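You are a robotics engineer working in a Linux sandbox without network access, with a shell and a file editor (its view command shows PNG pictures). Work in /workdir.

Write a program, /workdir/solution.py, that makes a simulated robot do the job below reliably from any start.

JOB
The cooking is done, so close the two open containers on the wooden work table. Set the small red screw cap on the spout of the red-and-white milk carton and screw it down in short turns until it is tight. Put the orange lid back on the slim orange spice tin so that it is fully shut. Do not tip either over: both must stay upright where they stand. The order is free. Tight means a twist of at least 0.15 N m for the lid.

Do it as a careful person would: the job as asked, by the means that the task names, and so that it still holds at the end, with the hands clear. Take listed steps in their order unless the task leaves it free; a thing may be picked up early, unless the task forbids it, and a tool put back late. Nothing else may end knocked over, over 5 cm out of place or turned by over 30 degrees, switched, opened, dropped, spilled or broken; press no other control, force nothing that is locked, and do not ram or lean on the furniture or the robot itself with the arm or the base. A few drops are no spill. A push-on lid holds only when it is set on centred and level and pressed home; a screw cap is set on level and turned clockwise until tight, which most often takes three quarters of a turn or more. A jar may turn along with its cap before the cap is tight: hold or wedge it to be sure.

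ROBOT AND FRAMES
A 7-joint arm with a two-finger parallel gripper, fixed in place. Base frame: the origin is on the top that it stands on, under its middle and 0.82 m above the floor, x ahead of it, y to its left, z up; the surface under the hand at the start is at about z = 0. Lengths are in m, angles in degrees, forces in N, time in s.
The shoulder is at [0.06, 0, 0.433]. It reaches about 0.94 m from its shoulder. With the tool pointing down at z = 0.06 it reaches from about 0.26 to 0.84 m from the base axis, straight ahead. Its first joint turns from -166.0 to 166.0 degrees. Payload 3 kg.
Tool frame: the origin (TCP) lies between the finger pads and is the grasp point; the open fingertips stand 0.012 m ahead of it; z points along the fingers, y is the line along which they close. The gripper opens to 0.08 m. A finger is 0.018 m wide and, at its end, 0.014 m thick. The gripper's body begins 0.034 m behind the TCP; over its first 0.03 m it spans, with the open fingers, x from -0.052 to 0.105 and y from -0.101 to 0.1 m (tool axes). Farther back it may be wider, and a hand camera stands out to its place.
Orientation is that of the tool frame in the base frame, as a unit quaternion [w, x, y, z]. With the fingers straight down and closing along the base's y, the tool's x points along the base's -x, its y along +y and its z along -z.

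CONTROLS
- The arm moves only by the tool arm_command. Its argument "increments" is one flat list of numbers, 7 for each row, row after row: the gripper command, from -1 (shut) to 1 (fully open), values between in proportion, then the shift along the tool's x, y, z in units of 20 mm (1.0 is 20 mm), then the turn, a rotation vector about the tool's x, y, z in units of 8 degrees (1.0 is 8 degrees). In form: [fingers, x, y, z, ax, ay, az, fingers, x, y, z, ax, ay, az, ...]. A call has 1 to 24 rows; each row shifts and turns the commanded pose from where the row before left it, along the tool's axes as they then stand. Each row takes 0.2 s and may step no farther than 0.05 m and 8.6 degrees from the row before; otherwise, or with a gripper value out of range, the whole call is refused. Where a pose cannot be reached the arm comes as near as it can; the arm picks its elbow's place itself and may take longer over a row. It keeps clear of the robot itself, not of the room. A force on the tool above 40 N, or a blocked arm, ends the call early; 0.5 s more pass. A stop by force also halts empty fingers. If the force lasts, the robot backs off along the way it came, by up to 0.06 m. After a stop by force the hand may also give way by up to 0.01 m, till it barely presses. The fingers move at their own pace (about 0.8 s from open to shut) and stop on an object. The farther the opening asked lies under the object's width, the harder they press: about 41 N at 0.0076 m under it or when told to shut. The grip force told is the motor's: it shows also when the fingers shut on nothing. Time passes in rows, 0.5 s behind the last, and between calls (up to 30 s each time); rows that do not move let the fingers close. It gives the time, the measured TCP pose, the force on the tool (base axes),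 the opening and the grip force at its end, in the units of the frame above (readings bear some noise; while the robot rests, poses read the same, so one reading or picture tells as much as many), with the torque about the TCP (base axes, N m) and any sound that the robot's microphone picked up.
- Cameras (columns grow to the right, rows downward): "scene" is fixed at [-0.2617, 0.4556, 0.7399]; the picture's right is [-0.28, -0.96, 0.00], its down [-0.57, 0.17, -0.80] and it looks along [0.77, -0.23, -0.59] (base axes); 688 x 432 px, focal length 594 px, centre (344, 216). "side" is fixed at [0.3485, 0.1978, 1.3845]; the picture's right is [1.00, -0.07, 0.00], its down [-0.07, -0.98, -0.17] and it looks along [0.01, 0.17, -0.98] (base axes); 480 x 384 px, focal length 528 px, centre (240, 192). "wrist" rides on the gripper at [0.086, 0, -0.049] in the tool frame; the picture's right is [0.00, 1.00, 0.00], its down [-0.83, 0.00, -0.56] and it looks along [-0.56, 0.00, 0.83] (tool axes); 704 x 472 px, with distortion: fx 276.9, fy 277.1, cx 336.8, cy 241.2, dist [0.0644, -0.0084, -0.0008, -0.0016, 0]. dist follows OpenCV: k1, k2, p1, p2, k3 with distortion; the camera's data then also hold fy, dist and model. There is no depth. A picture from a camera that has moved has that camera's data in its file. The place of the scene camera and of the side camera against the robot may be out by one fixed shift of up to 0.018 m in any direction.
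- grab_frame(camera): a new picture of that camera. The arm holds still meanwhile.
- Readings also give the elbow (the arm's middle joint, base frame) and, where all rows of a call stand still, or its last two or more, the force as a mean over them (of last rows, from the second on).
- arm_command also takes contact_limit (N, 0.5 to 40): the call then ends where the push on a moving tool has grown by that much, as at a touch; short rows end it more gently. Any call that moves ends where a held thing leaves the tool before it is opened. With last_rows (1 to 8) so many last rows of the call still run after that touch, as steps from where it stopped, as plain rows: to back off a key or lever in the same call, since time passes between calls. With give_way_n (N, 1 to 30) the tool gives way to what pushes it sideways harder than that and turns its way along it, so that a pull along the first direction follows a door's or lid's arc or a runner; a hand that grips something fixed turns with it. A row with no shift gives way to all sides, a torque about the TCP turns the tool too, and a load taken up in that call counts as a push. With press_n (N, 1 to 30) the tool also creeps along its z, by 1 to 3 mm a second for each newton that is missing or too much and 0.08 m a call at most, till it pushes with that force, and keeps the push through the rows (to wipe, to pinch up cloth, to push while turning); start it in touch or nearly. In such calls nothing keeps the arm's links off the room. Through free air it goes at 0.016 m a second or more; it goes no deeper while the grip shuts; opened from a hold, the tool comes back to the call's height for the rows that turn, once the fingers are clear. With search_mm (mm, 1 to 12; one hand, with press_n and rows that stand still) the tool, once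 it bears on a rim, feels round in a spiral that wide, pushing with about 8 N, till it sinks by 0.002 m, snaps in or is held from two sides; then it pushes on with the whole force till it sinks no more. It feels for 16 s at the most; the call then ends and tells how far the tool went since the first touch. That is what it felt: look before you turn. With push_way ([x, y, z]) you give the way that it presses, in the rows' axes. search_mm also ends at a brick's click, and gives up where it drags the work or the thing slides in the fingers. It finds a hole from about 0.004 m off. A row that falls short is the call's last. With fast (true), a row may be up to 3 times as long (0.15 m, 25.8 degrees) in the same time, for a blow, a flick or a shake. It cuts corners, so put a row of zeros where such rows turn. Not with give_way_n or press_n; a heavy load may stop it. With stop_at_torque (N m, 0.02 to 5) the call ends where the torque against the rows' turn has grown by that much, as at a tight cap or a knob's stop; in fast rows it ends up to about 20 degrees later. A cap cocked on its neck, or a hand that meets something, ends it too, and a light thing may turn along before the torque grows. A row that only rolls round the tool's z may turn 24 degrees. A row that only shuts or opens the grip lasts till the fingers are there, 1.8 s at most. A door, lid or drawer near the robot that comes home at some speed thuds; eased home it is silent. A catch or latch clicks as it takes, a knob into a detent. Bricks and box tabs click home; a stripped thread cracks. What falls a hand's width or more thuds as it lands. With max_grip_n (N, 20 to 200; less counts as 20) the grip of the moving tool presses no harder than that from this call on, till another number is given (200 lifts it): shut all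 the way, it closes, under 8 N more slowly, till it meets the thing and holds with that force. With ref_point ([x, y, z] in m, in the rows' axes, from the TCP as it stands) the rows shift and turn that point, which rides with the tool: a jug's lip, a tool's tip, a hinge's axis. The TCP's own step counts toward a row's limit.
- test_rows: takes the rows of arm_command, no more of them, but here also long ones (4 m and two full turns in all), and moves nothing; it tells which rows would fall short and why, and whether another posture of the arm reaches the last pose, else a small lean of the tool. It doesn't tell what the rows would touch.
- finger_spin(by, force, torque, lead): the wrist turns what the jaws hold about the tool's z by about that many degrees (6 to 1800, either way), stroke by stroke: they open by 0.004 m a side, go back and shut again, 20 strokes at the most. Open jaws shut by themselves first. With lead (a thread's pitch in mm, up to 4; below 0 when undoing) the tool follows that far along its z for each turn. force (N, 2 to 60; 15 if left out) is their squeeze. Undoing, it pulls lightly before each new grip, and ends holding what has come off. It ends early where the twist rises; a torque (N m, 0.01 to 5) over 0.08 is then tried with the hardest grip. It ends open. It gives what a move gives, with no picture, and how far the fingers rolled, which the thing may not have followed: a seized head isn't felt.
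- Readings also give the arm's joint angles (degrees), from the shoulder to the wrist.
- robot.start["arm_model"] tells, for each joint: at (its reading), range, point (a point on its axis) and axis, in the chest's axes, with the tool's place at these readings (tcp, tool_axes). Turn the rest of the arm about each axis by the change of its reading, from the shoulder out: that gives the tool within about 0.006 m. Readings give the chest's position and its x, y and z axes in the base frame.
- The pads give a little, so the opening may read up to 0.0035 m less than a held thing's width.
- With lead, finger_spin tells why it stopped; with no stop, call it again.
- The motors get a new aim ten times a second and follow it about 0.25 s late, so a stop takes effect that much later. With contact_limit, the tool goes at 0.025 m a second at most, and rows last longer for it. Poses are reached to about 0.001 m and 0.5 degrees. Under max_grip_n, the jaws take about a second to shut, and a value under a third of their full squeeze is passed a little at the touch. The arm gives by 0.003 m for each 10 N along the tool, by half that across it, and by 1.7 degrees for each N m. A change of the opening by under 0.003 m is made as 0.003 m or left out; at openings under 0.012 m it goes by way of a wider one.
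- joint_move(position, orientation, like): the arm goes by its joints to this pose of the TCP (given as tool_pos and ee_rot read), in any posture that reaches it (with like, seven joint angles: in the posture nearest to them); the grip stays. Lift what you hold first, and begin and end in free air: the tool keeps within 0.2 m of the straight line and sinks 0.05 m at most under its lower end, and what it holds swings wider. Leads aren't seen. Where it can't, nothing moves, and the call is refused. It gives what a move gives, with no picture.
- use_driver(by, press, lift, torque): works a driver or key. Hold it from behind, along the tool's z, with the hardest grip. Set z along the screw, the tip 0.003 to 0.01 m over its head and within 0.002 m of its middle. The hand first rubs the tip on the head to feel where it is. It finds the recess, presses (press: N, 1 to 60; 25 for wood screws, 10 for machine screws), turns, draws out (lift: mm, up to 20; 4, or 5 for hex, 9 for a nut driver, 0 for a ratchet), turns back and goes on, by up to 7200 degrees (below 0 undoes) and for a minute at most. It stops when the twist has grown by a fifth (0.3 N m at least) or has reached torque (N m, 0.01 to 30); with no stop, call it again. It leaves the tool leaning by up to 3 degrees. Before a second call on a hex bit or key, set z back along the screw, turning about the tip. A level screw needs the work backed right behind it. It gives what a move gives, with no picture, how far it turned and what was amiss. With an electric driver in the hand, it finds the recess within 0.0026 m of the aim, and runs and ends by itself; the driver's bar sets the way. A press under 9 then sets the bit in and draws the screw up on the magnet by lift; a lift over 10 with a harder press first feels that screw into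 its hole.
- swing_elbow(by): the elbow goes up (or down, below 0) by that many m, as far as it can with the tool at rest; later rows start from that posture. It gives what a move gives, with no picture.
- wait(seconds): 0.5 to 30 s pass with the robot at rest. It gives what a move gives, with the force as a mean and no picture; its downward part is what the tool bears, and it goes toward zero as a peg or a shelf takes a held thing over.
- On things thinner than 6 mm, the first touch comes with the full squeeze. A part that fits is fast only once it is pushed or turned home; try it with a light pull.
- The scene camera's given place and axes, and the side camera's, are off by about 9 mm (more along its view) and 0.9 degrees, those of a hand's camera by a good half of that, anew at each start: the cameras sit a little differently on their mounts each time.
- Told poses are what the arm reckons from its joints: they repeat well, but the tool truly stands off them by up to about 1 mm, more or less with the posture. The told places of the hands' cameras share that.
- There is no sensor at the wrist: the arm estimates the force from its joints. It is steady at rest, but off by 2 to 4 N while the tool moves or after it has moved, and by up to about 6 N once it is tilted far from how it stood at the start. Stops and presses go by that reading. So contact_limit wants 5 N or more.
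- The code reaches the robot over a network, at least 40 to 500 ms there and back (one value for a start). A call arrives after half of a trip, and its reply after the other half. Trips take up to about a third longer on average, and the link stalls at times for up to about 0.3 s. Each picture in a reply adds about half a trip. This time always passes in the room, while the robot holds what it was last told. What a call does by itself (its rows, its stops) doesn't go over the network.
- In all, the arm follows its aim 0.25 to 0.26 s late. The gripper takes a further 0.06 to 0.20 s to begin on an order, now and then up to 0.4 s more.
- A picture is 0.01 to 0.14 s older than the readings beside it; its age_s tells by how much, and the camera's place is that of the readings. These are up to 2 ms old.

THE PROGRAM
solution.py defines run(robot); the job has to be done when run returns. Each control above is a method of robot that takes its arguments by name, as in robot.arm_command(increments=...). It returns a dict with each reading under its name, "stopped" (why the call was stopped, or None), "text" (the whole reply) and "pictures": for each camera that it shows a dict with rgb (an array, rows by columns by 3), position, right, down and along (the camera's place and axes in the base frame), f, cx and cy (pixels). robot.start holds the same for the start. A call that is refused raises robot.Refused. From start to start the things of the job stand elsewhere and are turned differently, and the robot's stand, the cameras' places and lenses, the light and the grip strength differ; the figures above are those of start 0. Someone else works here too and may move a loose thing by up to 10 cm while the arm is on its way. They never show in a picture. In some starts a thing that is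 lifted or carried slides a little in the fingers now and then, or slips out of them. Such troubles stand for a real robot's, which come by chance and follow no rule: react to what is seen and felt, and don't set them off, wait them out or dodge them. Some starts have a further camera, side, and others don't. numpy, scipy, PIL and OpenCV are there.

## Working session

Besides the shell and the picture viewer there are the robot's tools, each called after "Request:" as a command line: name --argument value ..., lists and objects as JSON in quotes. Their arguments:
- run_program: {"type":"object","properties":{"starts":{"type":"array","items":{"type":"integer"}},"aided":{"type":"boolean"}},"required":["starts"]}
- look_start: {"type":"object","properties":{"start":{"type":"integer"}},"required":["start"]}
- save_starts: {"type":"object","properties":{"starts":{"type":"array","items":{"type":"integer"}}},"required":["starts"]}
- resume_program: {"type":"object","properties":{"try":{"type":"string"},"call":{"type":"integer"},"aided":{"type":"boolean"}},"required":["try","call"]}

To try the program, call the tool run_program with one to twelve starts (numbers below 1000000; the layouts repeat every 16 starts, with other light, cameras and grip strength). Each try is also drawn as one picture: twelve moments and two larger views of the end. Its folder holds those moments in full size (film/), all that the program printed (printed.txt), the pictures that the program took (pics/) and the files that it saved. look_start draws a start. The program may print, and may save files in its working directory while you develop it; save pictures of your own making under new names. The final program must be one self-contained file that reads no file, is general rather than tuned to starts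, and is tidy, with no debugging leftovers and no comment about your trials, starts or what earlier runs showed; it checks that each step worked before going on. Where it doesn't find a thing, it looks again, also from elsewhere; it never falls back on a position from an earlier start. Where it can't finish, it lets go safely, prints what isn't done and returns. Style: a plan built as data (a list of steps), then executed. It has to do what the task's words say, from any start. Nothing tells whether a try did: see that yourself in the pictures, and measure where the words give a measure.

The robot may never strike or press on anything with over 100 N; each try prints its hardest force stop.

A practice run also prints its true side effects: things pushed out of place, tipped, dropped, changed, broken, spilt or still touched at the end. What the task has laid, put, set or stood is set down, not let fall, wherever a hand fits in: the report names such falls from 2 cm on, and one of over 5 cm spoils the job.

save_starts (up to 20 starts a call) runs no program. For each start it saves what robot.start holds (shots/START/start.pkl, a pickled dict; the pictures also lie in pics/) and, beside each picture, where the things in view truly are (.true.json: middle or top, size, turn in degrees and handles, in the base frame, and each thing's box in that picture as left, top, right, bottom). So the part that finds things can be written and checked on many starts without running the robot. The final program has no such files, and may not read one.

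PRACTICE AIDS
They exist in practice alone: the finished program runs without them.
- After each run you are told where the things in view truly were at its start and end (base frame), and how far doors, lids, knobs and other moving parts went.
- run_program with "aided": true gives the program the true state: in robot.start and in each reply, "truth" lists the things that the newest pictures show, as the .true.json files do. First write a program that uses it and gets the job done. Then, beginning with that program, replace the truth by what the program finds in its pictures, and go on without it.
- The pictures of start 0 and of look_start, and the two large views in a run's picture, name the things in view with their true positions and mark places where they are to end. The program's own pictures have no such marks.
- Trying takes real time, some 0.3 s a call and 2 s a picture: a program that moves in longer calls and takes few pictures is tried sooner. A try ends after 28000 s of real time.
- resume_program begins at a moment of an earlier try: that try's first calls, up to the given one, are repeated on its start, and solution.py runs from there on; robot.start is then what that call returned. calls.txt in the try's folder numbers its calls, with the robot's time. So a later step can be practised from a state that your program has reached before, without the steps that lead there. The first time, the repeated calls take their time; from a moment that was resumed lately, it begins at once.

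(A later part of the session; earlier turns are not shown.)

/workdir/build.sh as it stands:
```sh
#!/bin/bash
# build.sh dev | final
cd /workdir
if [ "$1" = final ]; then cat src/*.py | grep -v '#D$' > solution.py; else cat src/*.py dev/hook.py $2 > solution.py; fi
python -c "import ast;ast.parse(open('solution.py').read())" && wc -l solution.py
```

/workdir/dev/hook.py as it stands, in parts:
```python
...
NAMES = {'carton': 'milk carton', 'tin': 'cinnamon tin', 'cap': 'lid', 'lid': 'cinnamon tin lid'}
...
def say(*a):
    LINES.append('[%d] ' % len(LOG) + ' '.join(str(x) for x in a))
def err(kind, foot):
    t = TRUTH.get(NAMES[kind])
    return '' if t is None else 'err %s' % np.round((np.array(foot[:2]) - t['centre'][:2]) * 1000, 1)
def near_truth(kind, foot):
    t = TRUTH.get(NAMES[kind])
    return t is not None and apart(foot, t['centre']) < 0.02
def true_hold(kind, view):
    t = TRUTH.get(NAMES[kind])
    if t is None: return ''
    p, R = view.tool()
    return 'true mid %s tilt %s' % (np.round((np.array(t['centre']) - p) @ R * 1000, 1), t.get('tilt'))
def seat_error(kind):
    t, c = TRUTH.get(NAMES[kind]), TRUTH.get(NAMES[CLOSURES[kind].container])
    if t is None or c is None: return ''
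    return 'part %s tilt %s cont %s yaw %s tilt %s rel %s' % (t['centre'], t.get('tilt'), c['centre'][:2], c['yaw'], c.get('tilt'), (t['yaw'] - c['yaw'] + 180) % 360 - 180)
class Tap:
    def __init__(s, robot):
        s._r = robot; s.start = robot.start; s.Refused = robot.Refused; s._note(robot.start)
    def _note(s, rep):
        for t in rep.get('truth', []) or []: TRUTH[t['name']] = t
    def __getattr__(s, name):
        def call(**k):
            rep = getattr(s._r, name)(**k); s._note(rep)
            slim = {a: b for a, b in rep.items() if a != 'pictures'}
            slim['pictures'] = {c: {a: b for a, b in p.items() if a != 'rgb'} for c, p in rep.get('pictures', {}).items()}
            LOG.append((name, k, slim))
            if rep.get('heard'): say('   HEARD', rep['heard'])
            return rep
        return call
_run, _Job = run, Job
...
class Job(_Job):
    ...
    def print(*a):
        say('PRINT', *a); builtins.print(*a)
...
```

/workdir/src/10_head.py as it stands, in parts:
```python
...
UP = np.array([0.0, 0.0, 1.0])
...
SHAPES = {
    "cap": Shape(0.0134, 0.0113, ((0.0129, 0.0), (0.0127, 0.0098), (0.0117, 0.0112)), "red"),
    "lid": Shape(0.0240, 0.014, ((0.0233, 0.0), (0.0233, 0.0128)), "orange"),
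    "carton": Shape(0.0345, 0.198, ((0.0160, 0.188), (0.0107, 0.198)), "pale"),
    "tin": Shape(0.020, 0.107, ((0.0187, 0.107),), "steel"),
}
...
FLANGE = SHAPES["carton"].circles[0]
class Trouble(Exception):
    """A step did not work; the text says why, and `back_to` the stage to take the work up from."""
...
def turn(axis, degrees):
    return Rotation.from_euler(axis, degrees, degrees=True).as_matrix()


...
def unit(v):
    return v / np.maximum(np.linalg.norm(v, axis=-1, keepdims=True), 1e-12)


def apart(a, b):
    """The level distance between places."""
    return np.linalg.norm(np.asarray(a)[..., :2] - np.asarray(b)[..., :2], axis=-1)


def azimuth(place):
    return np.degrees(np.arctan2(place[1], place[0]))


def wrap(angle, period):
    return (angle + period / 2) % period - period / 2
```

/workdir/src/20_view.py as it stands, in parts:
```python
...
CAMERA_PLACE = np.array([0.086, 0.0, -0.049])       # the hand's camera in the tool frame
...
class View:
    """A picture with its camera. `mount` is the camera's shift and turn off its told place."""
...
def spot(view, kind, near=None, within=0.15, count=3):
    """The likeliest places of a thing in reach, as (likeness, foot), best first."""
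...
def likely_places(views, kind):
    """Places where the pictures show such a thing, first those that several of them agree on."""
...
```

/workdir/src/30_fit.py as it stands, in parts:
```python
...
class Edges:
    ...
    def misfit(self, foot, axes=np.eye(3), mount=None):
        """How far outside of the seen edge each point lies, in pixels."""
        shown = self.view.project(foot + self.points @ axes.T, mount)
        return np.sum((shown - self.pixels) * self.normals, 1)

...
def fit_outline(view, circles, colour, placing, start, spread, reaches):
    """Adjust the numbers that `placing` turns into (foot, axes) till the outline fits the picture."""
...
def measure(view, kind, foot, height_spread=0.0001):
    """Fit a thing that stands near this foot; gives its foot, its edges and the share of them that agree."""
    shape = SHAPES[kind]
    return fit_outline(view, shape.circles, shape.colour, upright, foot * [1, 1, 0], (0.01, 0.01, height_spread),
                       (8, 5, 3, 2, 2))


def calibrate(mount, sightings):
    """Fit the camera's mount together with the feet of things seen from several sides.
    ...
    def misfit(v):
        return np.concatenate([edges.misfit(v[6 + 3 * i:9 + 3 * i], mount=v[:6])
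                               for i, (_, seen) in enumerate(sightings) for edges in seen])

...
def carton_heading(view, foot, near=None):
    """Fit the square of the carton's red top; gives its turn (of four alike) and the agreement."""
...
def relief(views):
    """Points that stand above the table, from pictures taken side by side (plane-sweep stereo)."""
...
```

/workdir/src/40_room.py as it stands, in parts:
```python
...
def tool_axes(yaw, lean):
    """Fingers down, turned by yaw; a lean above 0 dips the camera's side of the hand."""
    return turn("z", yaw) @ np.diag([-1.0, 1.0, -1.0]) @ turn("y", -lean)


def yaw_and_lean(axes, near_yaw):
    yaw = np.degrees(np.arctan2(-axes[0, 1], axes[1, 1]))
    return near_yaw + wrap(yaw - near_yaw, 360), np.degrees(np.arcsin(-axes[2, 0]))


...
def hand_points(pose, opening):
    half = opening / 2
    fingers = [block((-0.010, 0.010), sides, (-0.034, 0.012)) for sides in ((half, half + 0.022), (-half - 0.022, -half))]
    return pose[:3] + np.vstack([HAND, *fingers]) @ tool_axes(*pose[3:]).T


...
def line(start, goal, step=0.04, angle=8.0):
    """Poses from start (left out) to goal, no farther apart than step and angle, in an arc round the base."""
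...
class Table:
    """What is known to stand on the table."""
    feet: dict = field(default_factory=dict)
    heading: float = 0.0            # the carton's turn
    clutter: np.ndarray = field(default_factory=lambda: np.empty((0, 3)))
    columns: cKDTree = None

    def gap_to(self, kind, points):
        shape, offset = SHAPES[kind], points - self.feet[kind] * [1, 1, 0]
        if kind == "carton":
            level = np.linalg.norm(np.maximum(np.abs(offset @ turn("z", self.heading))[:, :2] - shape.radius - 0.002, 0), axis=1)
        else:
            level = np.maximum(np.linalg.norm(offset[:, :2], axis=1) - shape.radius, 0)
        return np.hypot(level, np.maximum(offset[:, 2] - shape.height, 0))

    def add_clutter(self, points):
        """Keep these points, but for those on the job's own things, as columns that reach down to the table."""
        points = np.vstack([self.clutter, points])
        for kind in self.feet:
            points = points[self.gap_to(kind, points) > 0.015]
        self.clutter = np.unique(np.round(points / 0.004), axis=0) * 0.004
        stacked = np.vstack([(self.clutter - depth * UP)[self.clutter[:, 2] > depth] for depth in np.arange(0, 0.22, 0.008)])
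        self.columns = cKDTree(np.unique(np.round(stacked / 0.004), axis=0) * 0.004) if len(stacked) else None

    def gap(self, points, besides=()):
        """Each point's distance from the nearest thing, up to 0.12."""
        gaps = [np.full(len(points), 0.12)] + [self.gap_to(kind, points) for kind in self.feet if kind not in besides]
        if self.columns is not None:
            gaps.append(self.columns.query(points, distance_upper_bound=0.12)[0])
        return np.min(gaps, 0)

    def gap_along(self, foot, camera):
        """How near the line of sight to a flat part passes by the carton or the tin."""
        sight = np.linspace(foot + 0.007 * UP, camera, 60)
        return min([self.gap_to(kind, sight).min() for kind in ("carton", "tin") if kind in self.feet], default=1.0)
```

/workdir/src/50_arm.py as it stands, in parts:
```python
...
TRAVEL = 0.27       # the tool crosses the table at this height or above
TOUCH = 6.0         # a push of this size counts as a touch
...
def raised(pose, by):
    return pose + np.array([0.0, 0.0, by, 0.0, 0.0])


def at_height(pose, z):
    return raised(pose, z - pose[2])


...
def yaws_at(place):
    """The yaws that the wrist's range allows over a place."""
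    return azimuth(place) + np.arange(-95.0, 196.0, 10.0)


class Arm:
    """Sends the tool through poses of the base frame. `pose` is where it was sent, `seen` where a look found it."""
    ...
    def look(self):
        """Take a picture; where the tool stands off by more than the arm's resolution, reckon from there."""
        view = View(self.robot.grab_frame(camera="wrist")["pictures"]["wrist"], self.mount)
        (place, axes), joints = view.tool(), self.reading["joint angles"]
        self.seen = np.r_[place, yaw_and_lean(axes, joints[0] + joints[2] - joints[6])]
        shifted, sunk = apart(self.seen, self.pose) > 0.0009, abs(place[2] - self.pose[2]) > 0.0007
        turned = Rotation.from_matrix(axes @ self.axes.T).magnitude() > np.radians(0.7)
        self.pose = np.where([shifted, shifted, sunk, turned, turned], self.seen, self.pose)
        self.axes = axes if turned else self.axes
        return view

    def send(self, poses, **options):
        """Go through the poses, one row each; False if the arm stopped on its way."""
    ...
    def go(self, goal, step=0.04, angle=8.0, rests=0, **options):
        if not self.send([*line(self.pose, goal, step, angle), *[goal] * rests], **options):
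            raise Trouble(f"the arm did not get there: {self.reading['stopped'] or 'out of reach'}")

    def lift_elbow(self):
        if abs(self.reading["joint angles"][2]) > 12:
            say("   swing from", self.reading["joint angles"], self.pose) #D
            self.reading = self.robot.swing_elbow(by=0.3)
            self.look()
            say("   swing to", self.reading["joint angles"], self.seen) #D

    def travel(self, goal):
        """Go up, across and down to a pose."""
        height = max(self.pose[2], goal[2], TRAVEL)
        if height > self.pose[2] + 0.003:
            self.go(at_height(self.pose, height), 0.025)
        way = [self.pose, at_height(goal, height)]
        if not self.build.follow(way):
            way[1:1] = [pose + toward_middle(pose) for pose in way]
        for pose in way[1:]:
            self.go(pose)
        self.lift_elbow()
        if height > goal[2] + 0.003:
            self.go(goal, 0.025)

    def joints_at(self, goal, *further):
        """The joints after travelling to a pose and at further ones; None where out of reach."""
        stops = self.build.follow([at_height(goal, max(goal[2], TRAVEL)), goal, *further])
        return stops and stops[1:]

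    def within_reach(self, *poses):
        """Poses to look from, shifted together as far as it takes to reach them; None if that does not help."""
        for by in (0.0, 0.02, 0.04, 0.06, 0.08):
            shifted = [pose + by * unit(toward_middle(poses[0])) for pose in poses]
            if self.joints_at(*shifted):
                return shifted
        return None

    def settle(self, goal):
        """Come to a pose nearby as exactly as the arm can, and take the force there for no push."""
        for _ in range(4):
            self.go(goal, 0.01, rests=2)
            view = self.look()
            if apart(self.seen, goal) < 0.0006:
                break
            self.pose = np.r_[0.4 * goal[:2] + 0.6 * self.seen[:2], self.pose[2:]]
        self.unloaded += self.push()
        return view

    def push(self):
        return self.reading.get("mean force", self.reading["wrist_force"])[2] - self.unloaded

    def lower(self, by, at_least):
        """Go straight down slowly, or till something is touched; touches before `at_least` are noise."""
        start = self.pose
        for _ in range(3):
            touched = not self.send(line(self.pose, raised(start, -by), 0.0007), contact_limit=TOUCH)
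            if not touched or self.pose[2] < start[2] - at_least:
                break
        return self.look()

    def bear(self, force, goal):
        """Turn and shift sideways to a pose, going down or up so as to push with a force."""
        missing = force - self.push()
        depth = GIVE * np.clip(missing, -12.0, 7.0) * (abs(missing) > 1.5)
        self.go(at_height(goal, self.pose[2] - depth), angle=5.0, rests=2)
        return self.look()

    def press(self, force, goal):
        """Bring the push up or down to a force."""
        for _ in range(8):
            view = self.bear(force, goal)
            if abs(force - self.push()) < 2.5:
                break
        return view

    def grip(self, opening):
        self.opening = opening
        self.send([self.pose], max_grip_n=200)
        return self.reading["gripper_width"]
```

```bash
cd /workdir; cp -r src src_v2; python - <<'E'
def sub(f,a,b):
    s=open(f).read(); assert s.count(a)==1,(f,a,s.count(a)); open(f,'w').write(s.replace(a,b))
A='src/50_arm.py'
sub(A,'''        if abs(self.reading["joint angles"][2]) > 12:
''','''        """Bring the elbow back over the line from shoulder to tool, as the plans take it to be."""
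        elbow, tool = (np.subtract(place[:3], self.build.pivots[1]) for place in (self.reading["elbow"], self.pose))
        if abs(elbow @ unit(np.cross(UP, tool))) > 0.055:
''')
sub(A,'''        height = max(self.pose[2], goal[2], TRAVEL)
        if height > self.pose[2] + 0.003:
            self.go(at_height(self.pose, height), 0.025)
        way = [self.pose, at_height(goal, height)]
''','''        if self.pose[2] < TRAVEL - 0.003:
            self.go(at_height(self.pose, TRAVEL), 0.025)
        way = [self.pose, at_height(goal, max(goal[2], TRAVEL))]
''')
sub(A,'''        if height > goal[2] + 0.003:
            self.go(goal, 0.025)
''','''        if goal[2] < TRAVEL:
            self.go(goal, 0.025)
''')
sub(A,'''        view = View(self.robot.grab_frame(camera="wrist")["pictures"]["wrist"], self.mount)
''','''        reply = self.robot.grab_frame(camera="wrist")
        self.sounds.append(str(reply.get("heard", "")))
        view = View(reply["pictures"]["wrist"], self.mount)
''')
sub(A,'''        for _ in range(4):
            self.go(goal, 0.01, rests=2)
            view = self.look()
            if apart(self.seen, goal) < 0.0006:
                break
            self.pose = np.r_[0.4 * goal[:2] + 0.6 * self.seen[:2], self.pose[2:]]
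        self.unloaded += self.push()
        return view
''','''        for _ in range(3):
            self.go(goal, 0.01, rests=2)
            self.look()
            if apart(self.seen, goal) < 0.0007:
                break
            self.pose = np.r_[0.4 * goal[:2] + 0.6 * self.seen[:2], self.pose[2:]]
        self.unloaded += self.push()
''')
sub(A,'''    def lower(self, by, at_least):
        """Go straight down slowly, or till something is touched; touches before `at_least` are noise."""
        start = self.pose
        for _ in range(3):
            touched = not self.send(line(self.pose, raised(start, -by), 0.0007), contact_limit=TOUCH)
            if not touched or self.pose[2] < start[2] - at_least:
                break
        return self.look()
''','''    def lower(self, by):
        """Go straight down slowly, or till something is touched."""
        self.send(line(self.pose, raised(self.pose, -by), 0.0007), contact_limit=TOUCH)
        return self.look()
''')
R='src/40_room.py'
sub(R,'''    clutter: np.ndarray = field(default_factory=lambda: np.empty((0, 3)))
''','''    clutter: dict = field(default_factory=dict)     # the points last seen around each thing
''')
sub(R,'''    def add_clutter(self, points):
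        """Keep these points, but for those on the job's own things, as columns that reach down to the table."""
        points = np.vstack([self.clutter, points])
        for kind in self.feet:
            points = points[self.gap_to(kind, points) > 0.015]
        self.clutter = np.unique(np.round(points / 0.004), axis=0) * 0.004
        stacked = np.vstack([(self.clutter - depth * UP)[self.clutter[:, 2] > depth] for depth in np.arange(0, 0.22, 0.008)])
        self.columns = cKDTree(np.unique(np.round(stacked / 0.004), axis=0) * 0.004) if len(stacked) else None
''','''    def map_clutter(self, around, points):
        """Keep these points, but for those on the job's own things, as columns that reach down to the table."""
        self.clutter[around] = np.unique(np.round(points / 0.004), axis=0) * 0.004
        for kind in self.feet:
            self.clutter = {key: kept[self.gap_to(kind, kept) > 0.015] for key, kept in self.clutter.items()}
        tops = np.vstack(list(self.clutter.values()))
        stacked = np.vstack([(tops - depth * UP)[tops[:, 2] > depth] for depth in np.arange(0, 0.22, 0.008)])
        self.columns = cKDTree(np.unique(np.round(stacked / 0.004), axis=0) * 0.004) if len(stacked) else None
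''')
E
cat > src/60_job.py <<'E'


# ---------------------------------------------------------------- the job

class Stage(IntEnum):
    """How far a part has come."""
    UNKNOWN = 0
    CAMERA_READY = 1
    LOOSE = 2
    HELD = 3
    SET_ON = 4
    HOME = 5
    CHECKED = 6


@dataclass(frozen=True)
class Closure:
    """A part's container, the heights of the part's underside on it, and the tilt at which it hooks over the rim."""
    container: str
    set_on: float
    home: float
    tilt: float


CLOSURES = {"cap": Closure("carton", 0.1935, 0.191, 10.0), "lid": Closure("tin", 0.097, 0.096, 0.0)}
LEANS = (0.0, 8.0, -8.0, 14.0, -14.0, 20.0, -20.0, 25.0)
AMPLE_ROOM, LEAST_ROOM = 0.02, 0.003
STROKES = (100.0, 80.0, 60.0)       # the hand's turn with one grip on the cap, as its reach allows
FIRM_PRESS = 23.0                   # on the cap; under it the table holds the carton with over 0.2 N m
NUDGES = 0.0018 * np.array([[0, 0, 0], [1, 0, 0], [-1, 0, 0], [0, 1, 0], [0, -1, 0]])
HOOK = ((0.0025, 0.006, 1), (0.0025, 0.0, 1), (-0.0012, -0.0005, 1), (-0.0003, -0.002, 0))
# the part's way over the rim: its shift toward its low side, its height over the rim and its share of the tilt


def fingertip_depth(lean):
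    """How far the fingers' lowest edge lies under the grasp point."""
    return 0.012 * np.cos(np.radians(lean)) + 0.009 * np.sin(np.radians(abs(lean)))


def grasp(kind, lean, lift=0.0015):
    """A hold: the part's foot in the tool's axes, and the lean at which the part is level.

    The fingers point at the part's middle and end `lift` above its underside.
    """
    middle = SHAPES[kind].height / 2
    above = lift + fingertip_depth(lean) - middle
    return np.r_[above / np.cos(np.radians(lean)) * UP - middle * tool_axes(0.0, lean)[2], lean]


def pose_for(hold, foot, yaw, tilt=0.0):
    """The pose at which a part in this hold has its foot at a place, and is level but for the tilt."""
    return np.r_[foot - tool_axes(yaw, hold[3] + tilt) @ hold[:3], yaw, hold[3] + tilt]


def wide_for(kind):
    return 2 * SHAPES[kind].radius + 0.018


def fit_hold(view, kind, hold):
    """Fit the outline of the part between the fingers; gives its hold and the agreement."""
    place, axes = view.tool()
    shape = SHAPES[kind]
    hold, _, agreement = fit_outline(
        view, shape.circles, shape.colour, lambda v: (place + axes @ v[:3], axes @ tool_axes(0.0, v[3]).T),
        hold, (0.003, 0.001, 0.003, 6.0), (14, 7, 4, 2, 2))
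    return hold, agreement


class Job:
    def __init__(self, robot):
        self.arm, self.table = Arm(robot), Table()
        views = [View(picture) for picture in robot.start["pictures"].values()]
        self.hints = {kind: likely_places(views, kind) for kind in SHAPES}
        self.stage = dict.fromkeys(CLOSURES, Stage.UNKNOWN)
        self.calibrated = False
        self.hold = None            # of the part in the fingers
        self.hold_bias = None       # what a fit of its outline is off by
        self.taken_from = None      # its foot and the yaw when it was picked up

    # ------------------------------------------------------------ finding

    def note(self, view):
        """Update the places of the open containers and loose parts that a picture shows; gives their kinds."""
        kinds = [closure.container for part, closure in CLOSURES.items() if self.stage[part] < Stage.SET_ON]
        kinds += [part for part in CLOSURES if self.stage[part] < Stage.HELD]
        return [kind for kind in kinds if self.recognise(view, kind)]

    def recognise(self, view, kind):
        for score, guess in spot(view, kind):
            if score < 0.4 or (kind in CLOSURES and self.table.gap_along(guess, view.camera()[0]) == 0):
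                say("   (weak", kind, round(score, 2), err(kind, guess), ")") if near_truth(kind, guess) else None #D
                continue
            foot, _, agreement = measure(view, kind, guess, 0.0001 if self.calibrated else 0.005)
            say("   recognise", kind, round(score, 2), foot, round(agreement, 2), err(kind, foot)) #D
            if agreement > (0.5 if kind == "tin" else 0.6):
                self.table.feet[kind] = foot * [1, 1, 0]
                if kind == "carton":
                    self.table.heading = carton_heading(view, foot)[0]
                return True
        return False

    def lose(self, kind, near):
        self.table.feet.pop(kind, None)
        self.hints[kind].insert(0, near)

    def find(self, kind):
        """Where a thing stands. Looks from high up: toward each hint of it, then from bearings to either side."""
        hints = self.hints[kind][:3] or [self.arm.pose]
        outlooks = [(azimuth(place), np.clip(np.hypot(*place[:2]), 0.38, 0.48)) for place in hints]
        outlooks += [(np.clip(outlooks[0][0] + by, -30, 90), 0.40) for by in (25, 50, -25, -50)]
        for bearing, radius in outlooks:
            pose = np.r_[turn("z", bearing) @ [radius, 0.0, 0.42], bearing, -10.0]
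            if kind not in self.table.feet and self.arm.joints_at(pose):
                say("  look for", kind, "from", pose) #D
                self.arm.travel(pose)
                self.note(self.arm.look())
        if kind not in self.table.feet:
            raise Trouble(f"the {kind} is nowhere to be seen")
        return self.table.feet[kind]

    def look_down_on(self, kind):
        """Three pictures side by side from above a thing, at the handiest yaw from which nothing hides it."""
        foot, steps = self.table.feet[kind], ((0.02, 0.02, 0), (0.02, -0.02, 0), (-0.02, -0.02, 0))

        def cost(yaw):
            camera = foot + 0.30 * UP + tool_axes(yaw, -10.0) @ (CAMERA_PLACE + [0.03, 0, 0])
            hidden = kind in CLOSURES and self.table.gap_along(foot, camera) < 0.015
            return 1000 * hidden + abs(yaw - self.arm.pose[3]) + 2 * max(0, abs(yaw - azimuth(foot) - 20) - 70)

        for yaw in sorted(yaws_at(foot), key=cost):
            poses = self.arm.within_reach(*[np.r_[foot + 0.30 * UP + turn("z", yaw) @ step, yaw, -10.0] for step in steps])
            if poses:
                self.arm.travel(poses[0])
                views = [self.arm.look()]
                for pose in poses[1:]:
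                    self.arm.go(pose)
                    views.append(self.arm.look())
                return views
        raise Trouble(f"the {kind} is out of reach")

    def survey(self, kind):
        """Find a thing and map what stands around it."""
        for _ in range(4):
            foot = self.find(kind)
            views = self.look_down_on(kind)
            if not any(kind in self.note(view) for view in views[::-1]):
                self.lose(kind, foot)
            elif apart(foot, self.table.feet[kind]) < 0.025:
                self.table.map_clutter(kind, relief(views))
                return self.table.feet[kind]
        raise Trouble(f"the {kind} does not show from above where it seemed to be")

    def survey_container(self, kind):
        self.survey(CLOSURES[kind].container)

    def hover_over(self, pose):
        """Travel to above a pose, and see that nothing has been moved since the way down to it was planned."""
        planned = dict(self.table.feet)
        self.arm.travel(at_height(pose, TRAVEL))
        for kind in self.note(self.arm.look()):
            if kind in planned and apart(planned[kind], self.table.feet[kind]) > 0.015:
                self.table.clutter.pop(kind, None)
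                raise Trouble(f"the {kind} has been moved")
        self.table.feet.update(planned)

    def measure_close(self, view, kind):
        """Measure a thing that should be right under the hand."""
        foot, _, agreement = measure(view, kind, self.table.feet[kind])
        say("   close", kind, foot, round(agreement, 2), err(kind, foot), "tool", self.arm.seen) #D
        if agreement < 0.3 or apart(foot, self.table.feet[kind]) > 0.005:
            self.table.clutter.pop(kind, None)
            raise Trouble(f"the {kind} is no longer where it was")
        self.table.feet[kind] = foot * [1, 1, 0]
        return self.table.feet[kind]

    def calibrate_camera(self, _):
        """Look at the carton's spout from all round and from several heights, to learn how the hand's camera sits."""
        if self.calibrated:
            return
        arm, foot, seen = self.arm, self.find("carton"), []
        arm.opening = 0.08
        for yaw, height in ((5.0, 0.33), (-60.0, 0.235), (30.0, 0.27), (120.0, 0.225), (75.0, 0.30)):
            for pose in arm.within_reach(np.r_[foot[:2], height, azimuth(foot) + yaw, 0.0]) or ():
                arm.go(pose) if seen else arm.travel(pose)
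                view = arm.look()
                fits = [measure(view, "carton", guess, 0.005) for _, guess in spot(view, "carton", foot, 0.025, 1)]
                say("   spout", [(f[0], f[2]) for f in fits]) #D
                seen += [edges for _, edges, agreement in fits if agreement > 0.5]
            if not seen:
                break
        if len(seen) >= 4:
            mount, (foot,) = calibrate(arm.mount, [(foot, seen)])
            misfits = [np.median(np.abs(edges.misfit(foot, mount=mount))) for edges in seen]
            say("   calibrated", mount[:3] * 1000, np.degrees(mount[3:]), np.array(misfits), foot, err("carton", foot)) #D
            if max(misfits) < 1.2:
                arm.mount, self.table.feet["carton"], self.calibrated = mount, foot * [1, 1, 0], True
                return
        self.lose("carton", foot)
        raise Trouble("the looks at the spout do not agree")

    # ------------------------------------------------------------ choosing

    def best_yaw(self, kind, hold, foot, besides, sweep=0.0):
        """The yaw that leaves most room for hand and arm, with a part in this hold at this place.

        From there the hand must be able to turn clockwise by `sweep`. Gives (room, yaw).
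        """
        middle, choices = azimuth(foot) + 30 + sweep / 2, []
        for yaw in yaws_at(foot)[int(np.ceil(sweep / 10)):]:
            poses = [pose_for(hold, foot, yaw - by) for by in np.arange(0.0, sweep + 1, 20.0)]
            room = min(self.table.gap(hand_points(pose, wide_for(kind)), besides).min() for pose in poses)
            choices.append((min(room, AMPLE_ROOM), 1e-5 * abs(yaw - middle), poses))
        best = (-1.0, 0.0, middle)
        for room, cost, poses in sorted(choices, key=lambda choice: choice[1] - choice[0]):
            if room - cost <= best[0] - best[1]:
                break
            stops = self.arm.joints_at(*poses)
            if stops:
                for centres, radii in map(self.arm.build.ball_places, stops):
                    room = min(room, np.min(self.table.gap(centres) - radii))
                if room - cost > best[0] - best[1]:
                    best = (room, cost, poses[0][3])
        return best[0], best[2]

    def yaw_at_container(self, kind, hold, sweep=0.0):
        container = CLOSURES[kind].container
        seat = self.table.feet[container] + CLOSURES[kind].home * UP
        return self.best_yaw(kind, hold, seat, (kind, container), sweep)

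    def choose_grasp(self, kind):
        """The hold and the yaw for picking a part up that leave room both there and at its container."""
        choices = []
        for lean in LEANS:
            hold = grasp(kind, lean)
            room, yaw = self.best_yaw(kind, hold, self.table.feet[kind], (kind,))
            if room >= LEAST_ROOM:
                room = min(room, self.yaw_at_container(kind, hold)[0])
            say("   lean", lean, "room", round(room, 4), "yaw", round(yaw)) #D
            if room >= LEAST_ROOM:
                choices.append((room - 0.0003 * abs(lean), hold, yaw))
            if room >= AMPLE_ROOM:
                break
        if not choices:
            raise Trouble(f"there is no room for the hand at the {kind}")
        return max(choices, key=lambda choice: choice[0])[1:]

    def choose_regrip(self, kind, sweeps):
        """The most upright hold on a part that is set on, with the yaws at which its turn begins and ends."""
        for lean in LEANS:
            hold = grasp(kind, lean, max(0.0015, 0.016 - fingertip_depth(lean)))
            for sweep in sweeps:
                room, yaw = self.yaw_at_container(kind, hold, sweep)
                if room >= LEAST_ROOM:
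                    say("   regrip", lean, sweep, yaw, room) #D
                    return hold, yaw, yaw - sweep
        raise Trouble(f"there is no room for the hand on the {kind}")

    # ------------------------------------------------------------ handling

    def holds(self, kind):
        return self.arm.opening == 0 and abs(self.arm.reading["gripper_width"] - 2 * SHAPES[kind].radius) < 0.004

    def held_foot(self):
        return self.arm.seen[:3] + tool_axes(*self.arm.seen[3:]) @ self.hold[:3]

    def take(self, kind):
        width = self.arm.grip(0.0)
        say("   grip", width, self.arm.reading["gripper_force"]) #D
        if not self.holds(kind):
            raise Trouble(f"the fingers shut to {width:.3f} m, not on the {kind}")

    def let_go(self, kind):
        self.arm.grip(wide_for(kind))
        self.hold = None

    def pick_up(self, kind):
        arm, foot = self.arm, self.survey(kind)
        hold, yaw = self.choose_grasp(kind)
        say("  grasp", hold, yaw) #D
        arm.opening = wide_for(kind)
        self.hover_over(pose_for(hold, foot, yaw))
        for height in (0.12, 0.06, 0.022):
            arm.go(raised(pose_for(hold, foot, yaw), height), 0.02)
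            foot = self.measure_close(arm.look(), kind)
        arm.go(pose_for(hold, foot, yaw), 0.004, contact_limit=TOUCH + 2)
        self.measure_close(arm.look(), kind)
        self.take(kind)
        view = arm.look()
        place, axes = view.tool()
        self.hold = np.r_[(foot - place) @ axes * [1, 0, 1], arm.seen[4]]
        fitted, agreement = fit_hold(view, kind, self.hold)
        self.hold_bias = fitted - self.hold
        say("   hold", self.hold * [1e3, 1e3, 1e3, 1], "bias", self.hold_bias * [1e3, 1e3, 1e3, 1], round(agreement, 2), true_hold(kind, view), arm.reading["joint angles"]) #D
        self.stage[kind], self.taken_from = Stage.HELD, (self.table.feet.pop(kind), yaw)
        arm.go(at_height(arm.pose, TRAVEL), 0.02)
        self.follow_hold(arm.look(), kind)

    def follow_hold(self, view, kind):
        """See that the part is still in the fingers, and where it has slid to."""
        if not self.holds(kind):
            raise Trouble(f"the {kind} has slipped out")
        fitted, agreement = fit_hold(view, kind, self.hold + self.hold_bias)
        say("   in hand", (fitted - self.hold_bias) * [1e3, 1e3, 1e3, 1], round(agreement, 2), true_hold(kind, view)) #D
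        slide, across = fitted - self.hold_bias - self.hold, unit(np.cross([0, 1, 0], self.hold[:3] - CAMERA_PLACE))
        if agreement > 0.5 and abs(slide[:3] @ across) > 0.0006:
            if self.hold[3] > 10:       # seen from so flat an angle, only its height shows well
                down = -tool_axes(0.0, self.hold[3])[2]
                slide = np.r_[down * (slide[:3] @ across) / (down @ across), 0.0]
            self.hold = self.hold + slide * [1, 0, 1, abs(slide[3]) > 4.0]
            say("   SLID to", self.hold * [1e3, 1e3, 1e3, 1]) #D

    def put_back(self, kind):
        """Set the part in the fingers down where it was taken from."""
        foot, yaw = self.taken_from
        self.arm.travel(pose_for(self.hold, foot + 0.012 * UP, yaw))
        self.arm.lower(0.014)
        self.let_go(kind)
        self.stage[kind], self.table.feet[kind] = Stage.LOOSE, foot

    def hook_on(self, kind, rim, yaw):
        """Bring the part over a rim with one side low, draw that side up to the neck and level it."""
        ways = [[pose_for(self.hold, rim + tool_axes(yaw, 0.0)[:, 0] * np.sign(tilt) * shift + height * UP, yaw, tilt * share)
                 for shift, height, share in HOOK] for tilt in (CLOSURES[kind].tilt, -CLOSURES[kind].tilt)]
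        way = min(ways, key=lambda way: (not self.arm.joints_at(*way), abs(way[0][4])))
        self.arm.settle(way[0])
        for pose in way[1:]:
            self.arm.go(pose, 0.001, 2.0)
        self.arm.look()

    def set_on(self, kind):
        arm, closure = self.arm, CLOSURES[kind]
        container, rim = closure.container, SHAPES[closure.container].height * UP
        foot = self.table.feet[container] if container in self.table.clutter else self.survey(container)
        room, yaw = self.yaw_at_container(kind, self.hold)
        say("  set on: room", room, "yaw", yaw) #D
        if room < LEAST_ROOM:
            raise Trouble(f"there is no room for the hand at the {container}", Stage.LOOSE)
        self.hover_over(pose_for(self.hold, foot, yaw))
        for nudge in NUDGES:
            arm.go(pose_for(self.hold, foot + rim + 0.040 * UP, yaw), 0.015)
            view = arm.look()
            self.follow_hold(view, kind)
            foot = self.measure_close(view, container)
            self.hook_on(kind, foot + rim + turn("z", yaw) @ nudge, yaw)
            view = arm.lower(self.held_foot()[2] - closure.set_on + 0.001)
            say("   lowered", self.held_foot() - foot, arm.reading["wrist_force"], seat_error(kind), arm.reading["joint angles"]) #D
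            if self.holds(kind) and self.held_foot()[2] < closure.set_on + 0.003 and self.sits_on(view, kind):
                return
            arm.go(raised(arm.pose, 0.012), 0.004)
        raise Trouble(f"the {kind} does not go onto the {container}", Stage.LOOSE)

    def height_on_container(self, view, kind):
        """How high a part's underside is by its near edge, taken to be centred on the container; inf if it is not."""
        closure, shape = CLOSURES[kind], SHAPES[kind]
        if kind == "cap":
            self.follow_flange(view)
        fits = [fit_outline(view, shape.circles[:1], shape.colour, upright, self.table.feet[closure.container] + height * UP,
                            (0.00002, 0.00002, 0.003), (8, 4, 2, 2)) for height in (closure.set_on, closure.home)]
        foot, _, agreement = max(fits, key=lambda fit: fit[2])
        say("      underside", round(foot[2], 4), round(agreement, 2), seat_error(kind)) #D
        return foot[2] if agreement > 0.2 else np.inf

    def sits_on(self, view, kind):
        return self.height_on_container(view, kind) < CLOSURES[kind].set_on + 0.0025

    def trace_slipped(self, kind):
        """After a slip: the part has either dropped onto its container, or has to be looked for."""
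        container, place = CLOSURES[kind].container, self.arm.pose[:3]
        if container in self.table.feet and apart(place, self.table.feet[container]) < 0.02:
            self.arm.grip(wide_for(kind))
            self.arm.go(at_height(self.arm.pose, SHAPES[container].height + 0.035))
            if self.sits_on(self.arm.look(), kind):
                self.stage[kind], self.hold = Stage.SET_ON, None
                return
        self.stage[kind] = Stage.LOOSE
        self.lose(kind, place)

    # ------------------------------------------------------------ closing

    def follow_flange(self, view):
        foot, _, agreement = fit_outline(view, (FLANGE,), "pale", upright, self.table.feet["carton"],
                                         (0.002, 0.002, 0.0001), (10, 5, 3, 2))
        say("      flange", foot, round(agreement, 2), err("carton", foot)) #D
        if agreement > 0.25:
            self.table.feet["carton"] = foot * [1, 1, 0]

    def follow_carton(self, view):
        """Follow the carton by the cap in the fingers or its flange, and by its top; gives its turn since the last look."""
        table = self.table
        if self.hold is None:
            self.follow_flange(view)
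        else:
            table.feet["carton"] = self.held_foot() * [1, 1, 0]
        heading, agreement = max((carton_heading(view, table.feet["carton"], near) for near in (table.heading, None)),
                                 key=lambda fit: fit[1])
        say("      heading", round(heading, 1), round(agreement, 2), "tool", self.arm.seen, round(self.arm.push(), 1), self.arm.reading["torque"][2], seat_error("cap")) #D
        if agreement < 0.25:
            raise Trouble("the carton's top is not where it was")
        change = wrap(heading - table.heading, 90.0)
        table.heading += change
        return change

    def regrip(self, kind, hold, yaw):
        """Take a part that is set on its container."""
        arm, closure = self.arm, CLOSURES[kind]
        arm.opening = wide_for(kind)
        above = raised(pose_for(hold, self.table.feet[closure.container] + closure.home * UP, yaw), 0.017)
        if apart(arm.pose, above) < 0.02:
            arm.go(at_height(arm.pose, above[2]))
            arm.go(above)
        else:
            arm.travel(above)
        if not self.sits_on(arm.look(), kind):
            raise Trouble(f"the {kind} does not sit on the {closure.container}")
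        arm.settle(pose_for(hold, self.table.feet[closure.container] + closure.home * UP, yaw))
        self.take(kind)
        self.hold = hold

    def screw_down(self, kind):
        """Turn the cap in strokes, pressing the carton onto the table, till the carton slides round with the hand."""
        arm, heading, step = self.arm, self.table.heading, 20.0
        self.let_go(kind)
        hold, first_yaw, last_yaw = self.choose_regrip(kind, STROKES)
        lowest = FLANGE[1] + 0.0015 + fingertip_depth(hold[3])
        for _ in range(12):
            self.regrip(kind, hold, first_yaw)
            foot, yaw, along = self.table.feet["carton"], first_yaw, 0
            self.follow_carton(arm.press(FIRM_PRESS, pose_for(hold, foot, yaw)))
            while along < 3 and yaw - step > last_yaw - 1 and arm.seen[2] > lowest:
                yaw -= step
                followed = -self.follow_carton(arm.bear(FIRM_PRESS, pose_for(hold, foot, yaw)))
                along = along + (arm.push() > FIRM_PRESS - 3) if followed > 0.7 * step else 0
                say("    step", step, "followed", round(followed, 1), "along", along) #D
                step = 7.0 if followed > 0.15 * step else 20.0
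            self.follow_carton(arm.press(1.0, pose_for(hold, foot, yaw)))
            if abs(heading - self.table.heading) > 5:       # unloaded, the carton turns back with the cap
                arm.go(at_height(pose_for(hold, foot, yaw + heading - self.table.heading), arm.pose[2]), angle=5.0)
                self.table.heading = heading
            self.let_go(kind)
            if along == 3:
                return
        raise Trouble("the cap does not get tight")

    def press_home(self, kind):
        """Press the lid down till it snaps; where it does not, ease off and try a little to each side."""
        arm = self.arm
        if self.hold is None:
            self.regrip(kind, *self.choose_regrip(kind, (0.0,))[:2])
        middle = arm.pose
        for nudge in NUDGES:
            pose = middle + np.r_[turn("z", middle[3]) @ nudge, 0.0, 0.0]
            arm.go(pose, 0.002)
            for _ in range(8):
                if not self.snapped():
                    arm.bear(20.0, pose)
                    say("    press", arm.seen, arm.push(), seat_error(kind)) #D
            arm.press(1.0, pose)
            if self.snapped():
                self.let_go(kind)
                return
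            arm.go(raised(arm.pose, 0.002))
            middle = at_height(middle, arm.pose[2])
        raise Trouble("the lid does not snap on")

    def snapped(self):
        return any("snap" in sound for sound in self.arm.sounds)

    def check_closed(self, kind):
        self.arm.go(raised(self.arm.pose, 0.017))
        if self.height_on_container(self.arm.look(), kind) > CLOSURES[kind].home + 0.0013:
            raise Trouble(f"the {kind} stands too high", Stage.SET_ON)

    def withdraw(self, kind, back_to=None):
        """Take the hand up and away. A part that is being carried stays in it, unless the work goes back further."""
        arm = self.arm
        arm.look()
        if self.stage[kind] == Stage.HELD and not self.holds(kind):
            self.trace_slipped(kind)
        elif back_to is not None:
            if self.stage[kind] == Stage.HELD:
                self.put_back(kind)
            self.stage[kind] = min(self.stage[kind], back_to)
        if self.stage[kind] != Stage.HELD and arm.opening == 0:
            self.let_go(kind)
        if arm.pose[2] < TRAVEL:
            arm.send(line(arm.pose, at_height(arm.pose, TRAVEL + 0.03), 0.02))


# ---------------------------------------------------------------- the plan

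@dataclass(frozen=True)
class Step:
    part: str
    task: str
    action: Callable
    gives: Stage


PLAN = [
    Step("cap", "calibrate the hand's camera", Job.calibrate_camera, Stage.CAMERA_READY),
    Step("cap", "find the carton", Job.survey_container, Stage.LOOSE),
    Step("cap", "pick up the cap", Job.pick_up, Stage.HELD),
    Step("cap", "set the cap on the spout", Job.set_on, Stage.SET_ON),
    Step("cap", "screw the cap tight", Job.screw_down, Stage.HOME),
    Step("cap", "check the cap", Job.check_closed, Stage.CHECKED),
    Step("lid", "calibrate the hand's camera", Job.calibrate_camera, Stage.CAMERA_READY),
    Step("lid", "find the tin", Job.survey_container, Stage.LOOSE),
    Step("lid", "pick up the lid", Job.pick_up, Stage.HELD),
    Step("lid", "set the lid on the tin", Job.set_on, Stage.SET_ON),
    Step("lid", "press the lid home", Job.press_home, Stage.HOME),
    Step("lid", "check the lid", Job.check_closed, Stage.CHECKED),
]
ATTEMPTS = 6


def run(robot):
    job = Job(robot)
    for part in CLOSURES:
        for attempts_left in reversed(range(ATTEMPTS)):
            back_to = None
            try:
                for step in PLAN:
                    if step.part == part and job.stage[part] < step.gives:
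                        say("STEP", step.task, job.arm.reading["t"]) #D
                        step.action(job, part)
                        job.stage[part] = step.gives
            except (Trouble, robot.Refused) as trouble:
                print(f"Could not {step.task}: {trouble}")
                back_to = getattr(trouble, "back_to", None) if attempts_left else job.stage[part]
            try:
                job.withdraw(part, back_to)
            except (Trouble, robot.Refused) as trouble:
                print(f"Could not take the hand away: {trouble}")
            if job.stage[part] == Stage.CHECKED:
                break
    undone = [step.task for step in PLAN if job.stage[step.part] < step.gives]
    print("Not done: " + "; ".join(undone) if undone else "Both containers are closed.")
E
python - <<'E'
s=open('/workdir/dev/hook.py').read()
s=s.replace("""            if rep.get('heard'): say('   HEARD', rep['heard'])
""","""            if rep.get('heard'): say('   HEARD', rep['heard'])
            watch(rep)
""")
s=s.replace("class Tap:","""WATCH = {}
def watch(rep):
    for t in rep.get('truth', []) or []:
        key = t['name']
        if key not in NAMES.values() and ('almond' in key or 'centre' not in t): continue
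        if 'centre' not in t: continue
        c = np.array(t['centre']); held = False
        if 'tool_pos' in rep and key in ('lid', 'cinnamon tin lid'):
            q = rep['ee_rot']; R = Rotation.from_quat([q[1], q[2], q[3], q[0]]).as_matrix()
            rel = (c - rep['tool_pos']) @ R
            held = np.linalg.norm(rel) < 0.03 and rep['gripper_force'] > 10
            if held:
                now = np.r_[rel * 1000, wrap(t['yaw'] - yaw_and_lean(R, 0)[0], 360), t['tilt'], yaw_and_lean(R, 0)[1]]
                old = WATCH.get(key + 'h')
                if old is not None and c[2] > 0.02 and (np.abs(now - old)[:3].max() > 2.2 or abs(wrap(now[3] - old[3], 360)) > 5): say('   TRUE SLIDE', key, old.round(1), '->', now.round(1), 'z', c[2])
                WATCH[key + 'h'] = now; WATCH[key] = c; continue
            WATCH.pop(key + 'h', None)
        elif key in ('lid', 'cinnamon tin lid') and key + 'h' in WATCH: continue
        if key in WATCH and np.linalg.norm(WATCH[key] - c) > 0.008 and key in (*NAMES.values(), 'glazed bowl', 'green-banded coffee cup', 'chocolate box', 'noodle box'): say('   TRUE MOVE', key, WATCH[key], '->', c, 'tilt', t.get('tilt'))
        WATCH[key] = c
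class Tap:""")
open('/workdir/dev/hook.py','w').write(s)
E
cat > dev/sum.sh <<'E'
#!/bin/bash
# sum.sh RUNPREFIX : short digest of each try
cd /workdir
for d in runs/$1*; do echo "== $d"; grep -E 'PRINT|TRUE|SLID|HEARD|Traceback|Error|calibrated|grasp|lowered|regrip|check|cpu|stopped' $d/dbg.txt | grep -v 'as much as was asked' | cut -c1-${2:-170}; done
E
chmod +x dev/sum.sh; ./build.sh dev
```

```text
1287 solution.py
```

Request:
run_program --starts '[5,0,4,14]' --aided true

```text
start 5: the program ran to its end; ended at 289 s after 367 calls; force stops 0; side effects: none; picture: runs/020_start5/film.png
truly, at the start (base frame, m): milk carton middle [0.197, 0.322, 0.099], turned -152.0 degrees; cinnamon tin middle [0.602, 0.488, 0.054], turned -18.0 degrees; glazed bowl middle [0.47, 0.166, 0.025], turned -42.0 degrees; lid middle [0.375, 0.262, 0.006], turned 135.0 degrees; green-banded coffee cup middle [0.574, 0.239, 0.029], turned 165.0 degrees; unshelled almond middle [0.366, 0.082, 0.015], turned -131.0 degrees; unshelled almond middle [0.389, 0.06, 0.015], turned -137.0 degrees; unshelled almond middle [0.418, 0.034, 0.015], turned -135.0 degrees; coffee mill wheel middle [0.633, -0.082, 0.183], turned to 0.0 degrees (shut 0.0, open 360.0); unshelled almond middle [0.331, 0.048, 0.015], turned -131.0 degrees; unshelled almond middle [0.358, 0.024, 0.015], turned -145.0 degrees; almond basket middle [0.357, 0.025, 0.015], turned -135.0 degrees; chocolate box middle [0.689, 0.385, 0.05], turned -127.0 degrees; unshelled almond middle [0.38, -0.001, 0.015], turned -131.0 degrees; cinnamon tin lid middle [0.453, 0.481, 0.007], turned 135.0 degrees; unshelled almond middle [0.299, 0.017, 0.015], turned -126.0 degrees
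truly, at the end (base frame, m): milk carton middle [0.196, 0.323, 0.099], turned -153.0 degrees; cinnamon tin middle [0.602, 0.488, 0.054], turned -18.0 degrees; cinnamon tin lid middle [0.453, 0.481, 0.007], turned 135.0 degrees; lid middle [0.196, 0.323, 0.196], turned -43.0 degrees; chocolate box middle [0.689, 0.385, 0.05], turned -127.0 degrees; green-banded coffee cup middle [0.574, 0.239, 0.029], turned 165.0 degrees; glazed bowl middle [0.47, 0.166, 0.025], turned -42.0 degrees; noodle box middle [0.781, 0.463, 0.06], turned -141.0 degrees; left table drawer middle [0.464, 0.363, -0.13], slid to 0.0 (shut 0.0, open 0.328)
truly, parts that move: coffee mill wheel turns from 0 (shut) to 360 (open) degrees: 0 at the start, 0 to 0 on the way, 0 at the end; left table drawer slides from 0 (shut) to 328 (open) mm: 0 at the start, 0 to 0 on the way, 0 at the end
Could not pick up the lid: the lid does not show from above where it seemed to be
Could not pick up the lid: the lid does not show from above where it seemed to be
Could not pick up the lid: the lid does not show from above where it seemed to be
Could not pick up the lid: the lid does not show from above where it seemed to be
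Could not pick up the lid: the lid does not show from above where it seemed to be
Could not pick up the lid: the lid does not show from above where it seemed to be
Not done: pick up the lid; set the lid on the tin; press the lid home; check the lid

start 0: the program ran to its end; ended at 265 s after 274 calls; force stops 0; side effects: none; picture: runs/020_start0/film.png
truly, at the start (base frame, m): milk carton middle [0.311, 0.219, 0.099], turned -156.0 degrees; cinnamon tin middle [0.445, 0.582, 0.054], turned -165.0 degrees; glazed bowl middle [0.47, 0.166, 0.025], turned -42.0 degrees; green-banded coffee cup middle [0.574, 0.239, 0.029], turned 165.0 degrees; lid middle [0.375, 0.262, 0.006], turned 135.0 degrees; coffee mill wheel middle [0.633, -0.082, 0.183], turned to 0.0 degrees (shut 0.0, open 360.0); unshelled almond middle [0.366, 0.082, 0.015], turned -131.0 degrees; unshelled almond middle [0.389, 0.06, 0.015], turned -137.0 degrees; unshelled almond middle [0.418, 0.034, 0.015], turned -135.0 degrees; chocolate box middle [0.689, 0.385, 0.05], turned -127.0 degrees; unshelled almond middle [0.331, 0.048, 0.015], turned -131.0 degrees; unshelled almond middle [0.358, 0.024, 0.015], turned -145.0 degrees; almond basket middle [0.357, 0.025, 0.015], turned -135.0 degrees; unshelled almond middle [0.38, -0.001, 0.015], turned -131.0 degrees; cinnamon tin lid middle [0.453, 0.481, 0.007], turned 135.0 degrees; unshelled almond middle [0.299, 0.017, 0.015], turned -126.0 degrees
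truly, at the end (base frame, m): milk carton middle [0.308, 0.221, 0.099], turned -156.0 degrees; cinnamon tin middle [0.444, 0.581, 0.054], turned -165.0 degrees; cinnamon tin lid middle [0.444, 0.581, 0.103], turned -177.0 degrees; lid middle [0.308, 0.221, 0.196], turned 145.0 degrees; chocolate box middle [0.689, 0.385, 0.05], turned -127.0 degrees; noodle box middle [0.781, 0.463, 0.06], turned -141.0 degrees
truly, parts that move: coffee mill wheel turns from 0 (shut) to 360 (open) degrees: 0 at the start, 0 to 0 on the way, 0 at the end; left table drawer slides from 0 (shut) to 328 (open) mm: 0 at the start, 0 to 0 on the way, 0 at the end
Could not pick up the cap: there is no room for the hand at the cap
Both containers are closed.

start 4: the program ran to its end; ended at 244 s after 237 calls; force stops 0; side effects: none; picture: runs/020_start4/film.png
truly, at the start (base frame, m): milk carton middle [0.188, 0.256, 0.099], turned -81.0 degrees; cinnamon tin middle [0.298, 0.387, 0.054], turned 115.0 degrees
truly, at the end (base frame, m): milk carton middle [0.189, 0.25, 0.099], turned -81.0 degrees; cinnamon tin middle [0.299, 0.387, 0.054], turned 115.0 degrees; cinnamon tin lid middle [0.299, 0.387, 0.103], turned 141.0 degrees; lid middle [0.189, 0.25, 0.196], turned 157.0 degrees; glazed bowl middle [0.435, 0.131, 0.025], turned -42.0 degrees; green-banded coffee cup middle [0.538, 0.204, 0.029], turned 165.0 degrees; chocolate box middle [0.654, 0.35, 0.05], turned -127.0 degrees; unshelled almond middle [0.33, 0.047, 0.015], turned -131.0 degrees
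truly, parts that move: left table drawer slides from 0 (shut) to 328 (open) mm: 0 at the start, 0 to 0 on the way, 0 at the end
Both containers are closed.

start 14: the program ran to its end; ended at 395 s after 367 calls; force stops 0; side effects: milk tipped; milk was pushed out of place; picture: runs/020_start14/film.png
truly, at the start (base frame, m): milk carton middle [0.561, 0.489, 0.099], turned 49.0 degrees; cinnamon tin middle [0.531, 0.595, 0.054], turned 88.0 degrees; coffee mill wheel middle [0.633, -0.082, 0.183], turned to 0.0 degrees (shut 0.0, open 360.0); almond cracker lever middle [0.528, -0.344, 0.231], turned to -0.0 degrees (shut 0.0, open 80.0); right balance pan middle [0.845, 0.031, 0.112], slid to -0.0 (shut -0.012, open 0.012); unshelled almond middle [0.418, 0.034, 0.015], turned -135.0 degrees; unshelled almond middle [0.38, -0.001, 0.015], turned -131.0 degrees; glazed bowl middle [0.47, 0.166, 0.025], turned -42.0 degrees; unshelled almond middle [0.389, 0.06, 0.015], turned -137.0 degrees; unshelled almond middle [0.358, 0.024, 0.015], turned -145.0 degrees; unshelled almond middle [0.348, -0.036, 0.015], turned -143.0 degrees; unshelled almond middle [0.366, 0.082, 0.015], turned -131.0 degrees; almond basket middle [0.357, 0.025, 0.015], turned -135.0 degrees
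truly, at the end (base frame, m): milk carton middle [0.662, 0.583, 0.034], turned -127.0 degrees; cinnamon tin middle [0.532, 0.594, 0.054], turned 88.0 degrees; cinnamon tin lid middle [0.532, 0.594, 0.103], turned 35.0 degrees; lid middle [0.73, 0.652, 0.034], turned 134.0 degrees; chocolate box middle [0.689, 0.385, 0.05], turned -127.0 degrees; noodle box middle [0.781, 0.463, 0.06], turned -141.0 degrees
truly, parts that move: coffee mill wheel turns from 0 (shut) to 360 (open) degrees: 0 at the start, 0 to 0 on the way, 0 at the end; almond cracker lever turns from 0 (shut) to 80 (open) degrees: -0 at the start, -0 to -0 on the way, -0 at the end; right balance pan slides from -12 (shut) to 12 (open) mm: -0 at the start, -0 to -0 on the way, -0 at the end; left table drawer slides from 0 (shut) to 328 (open) mm: 0 at the start, 0 to 0 on the way, 0 at the end
Could not set the lid on the tin: the lid does not go onto the tin
Could not check the lid: the lid stands too high
Both containers are closed.
```

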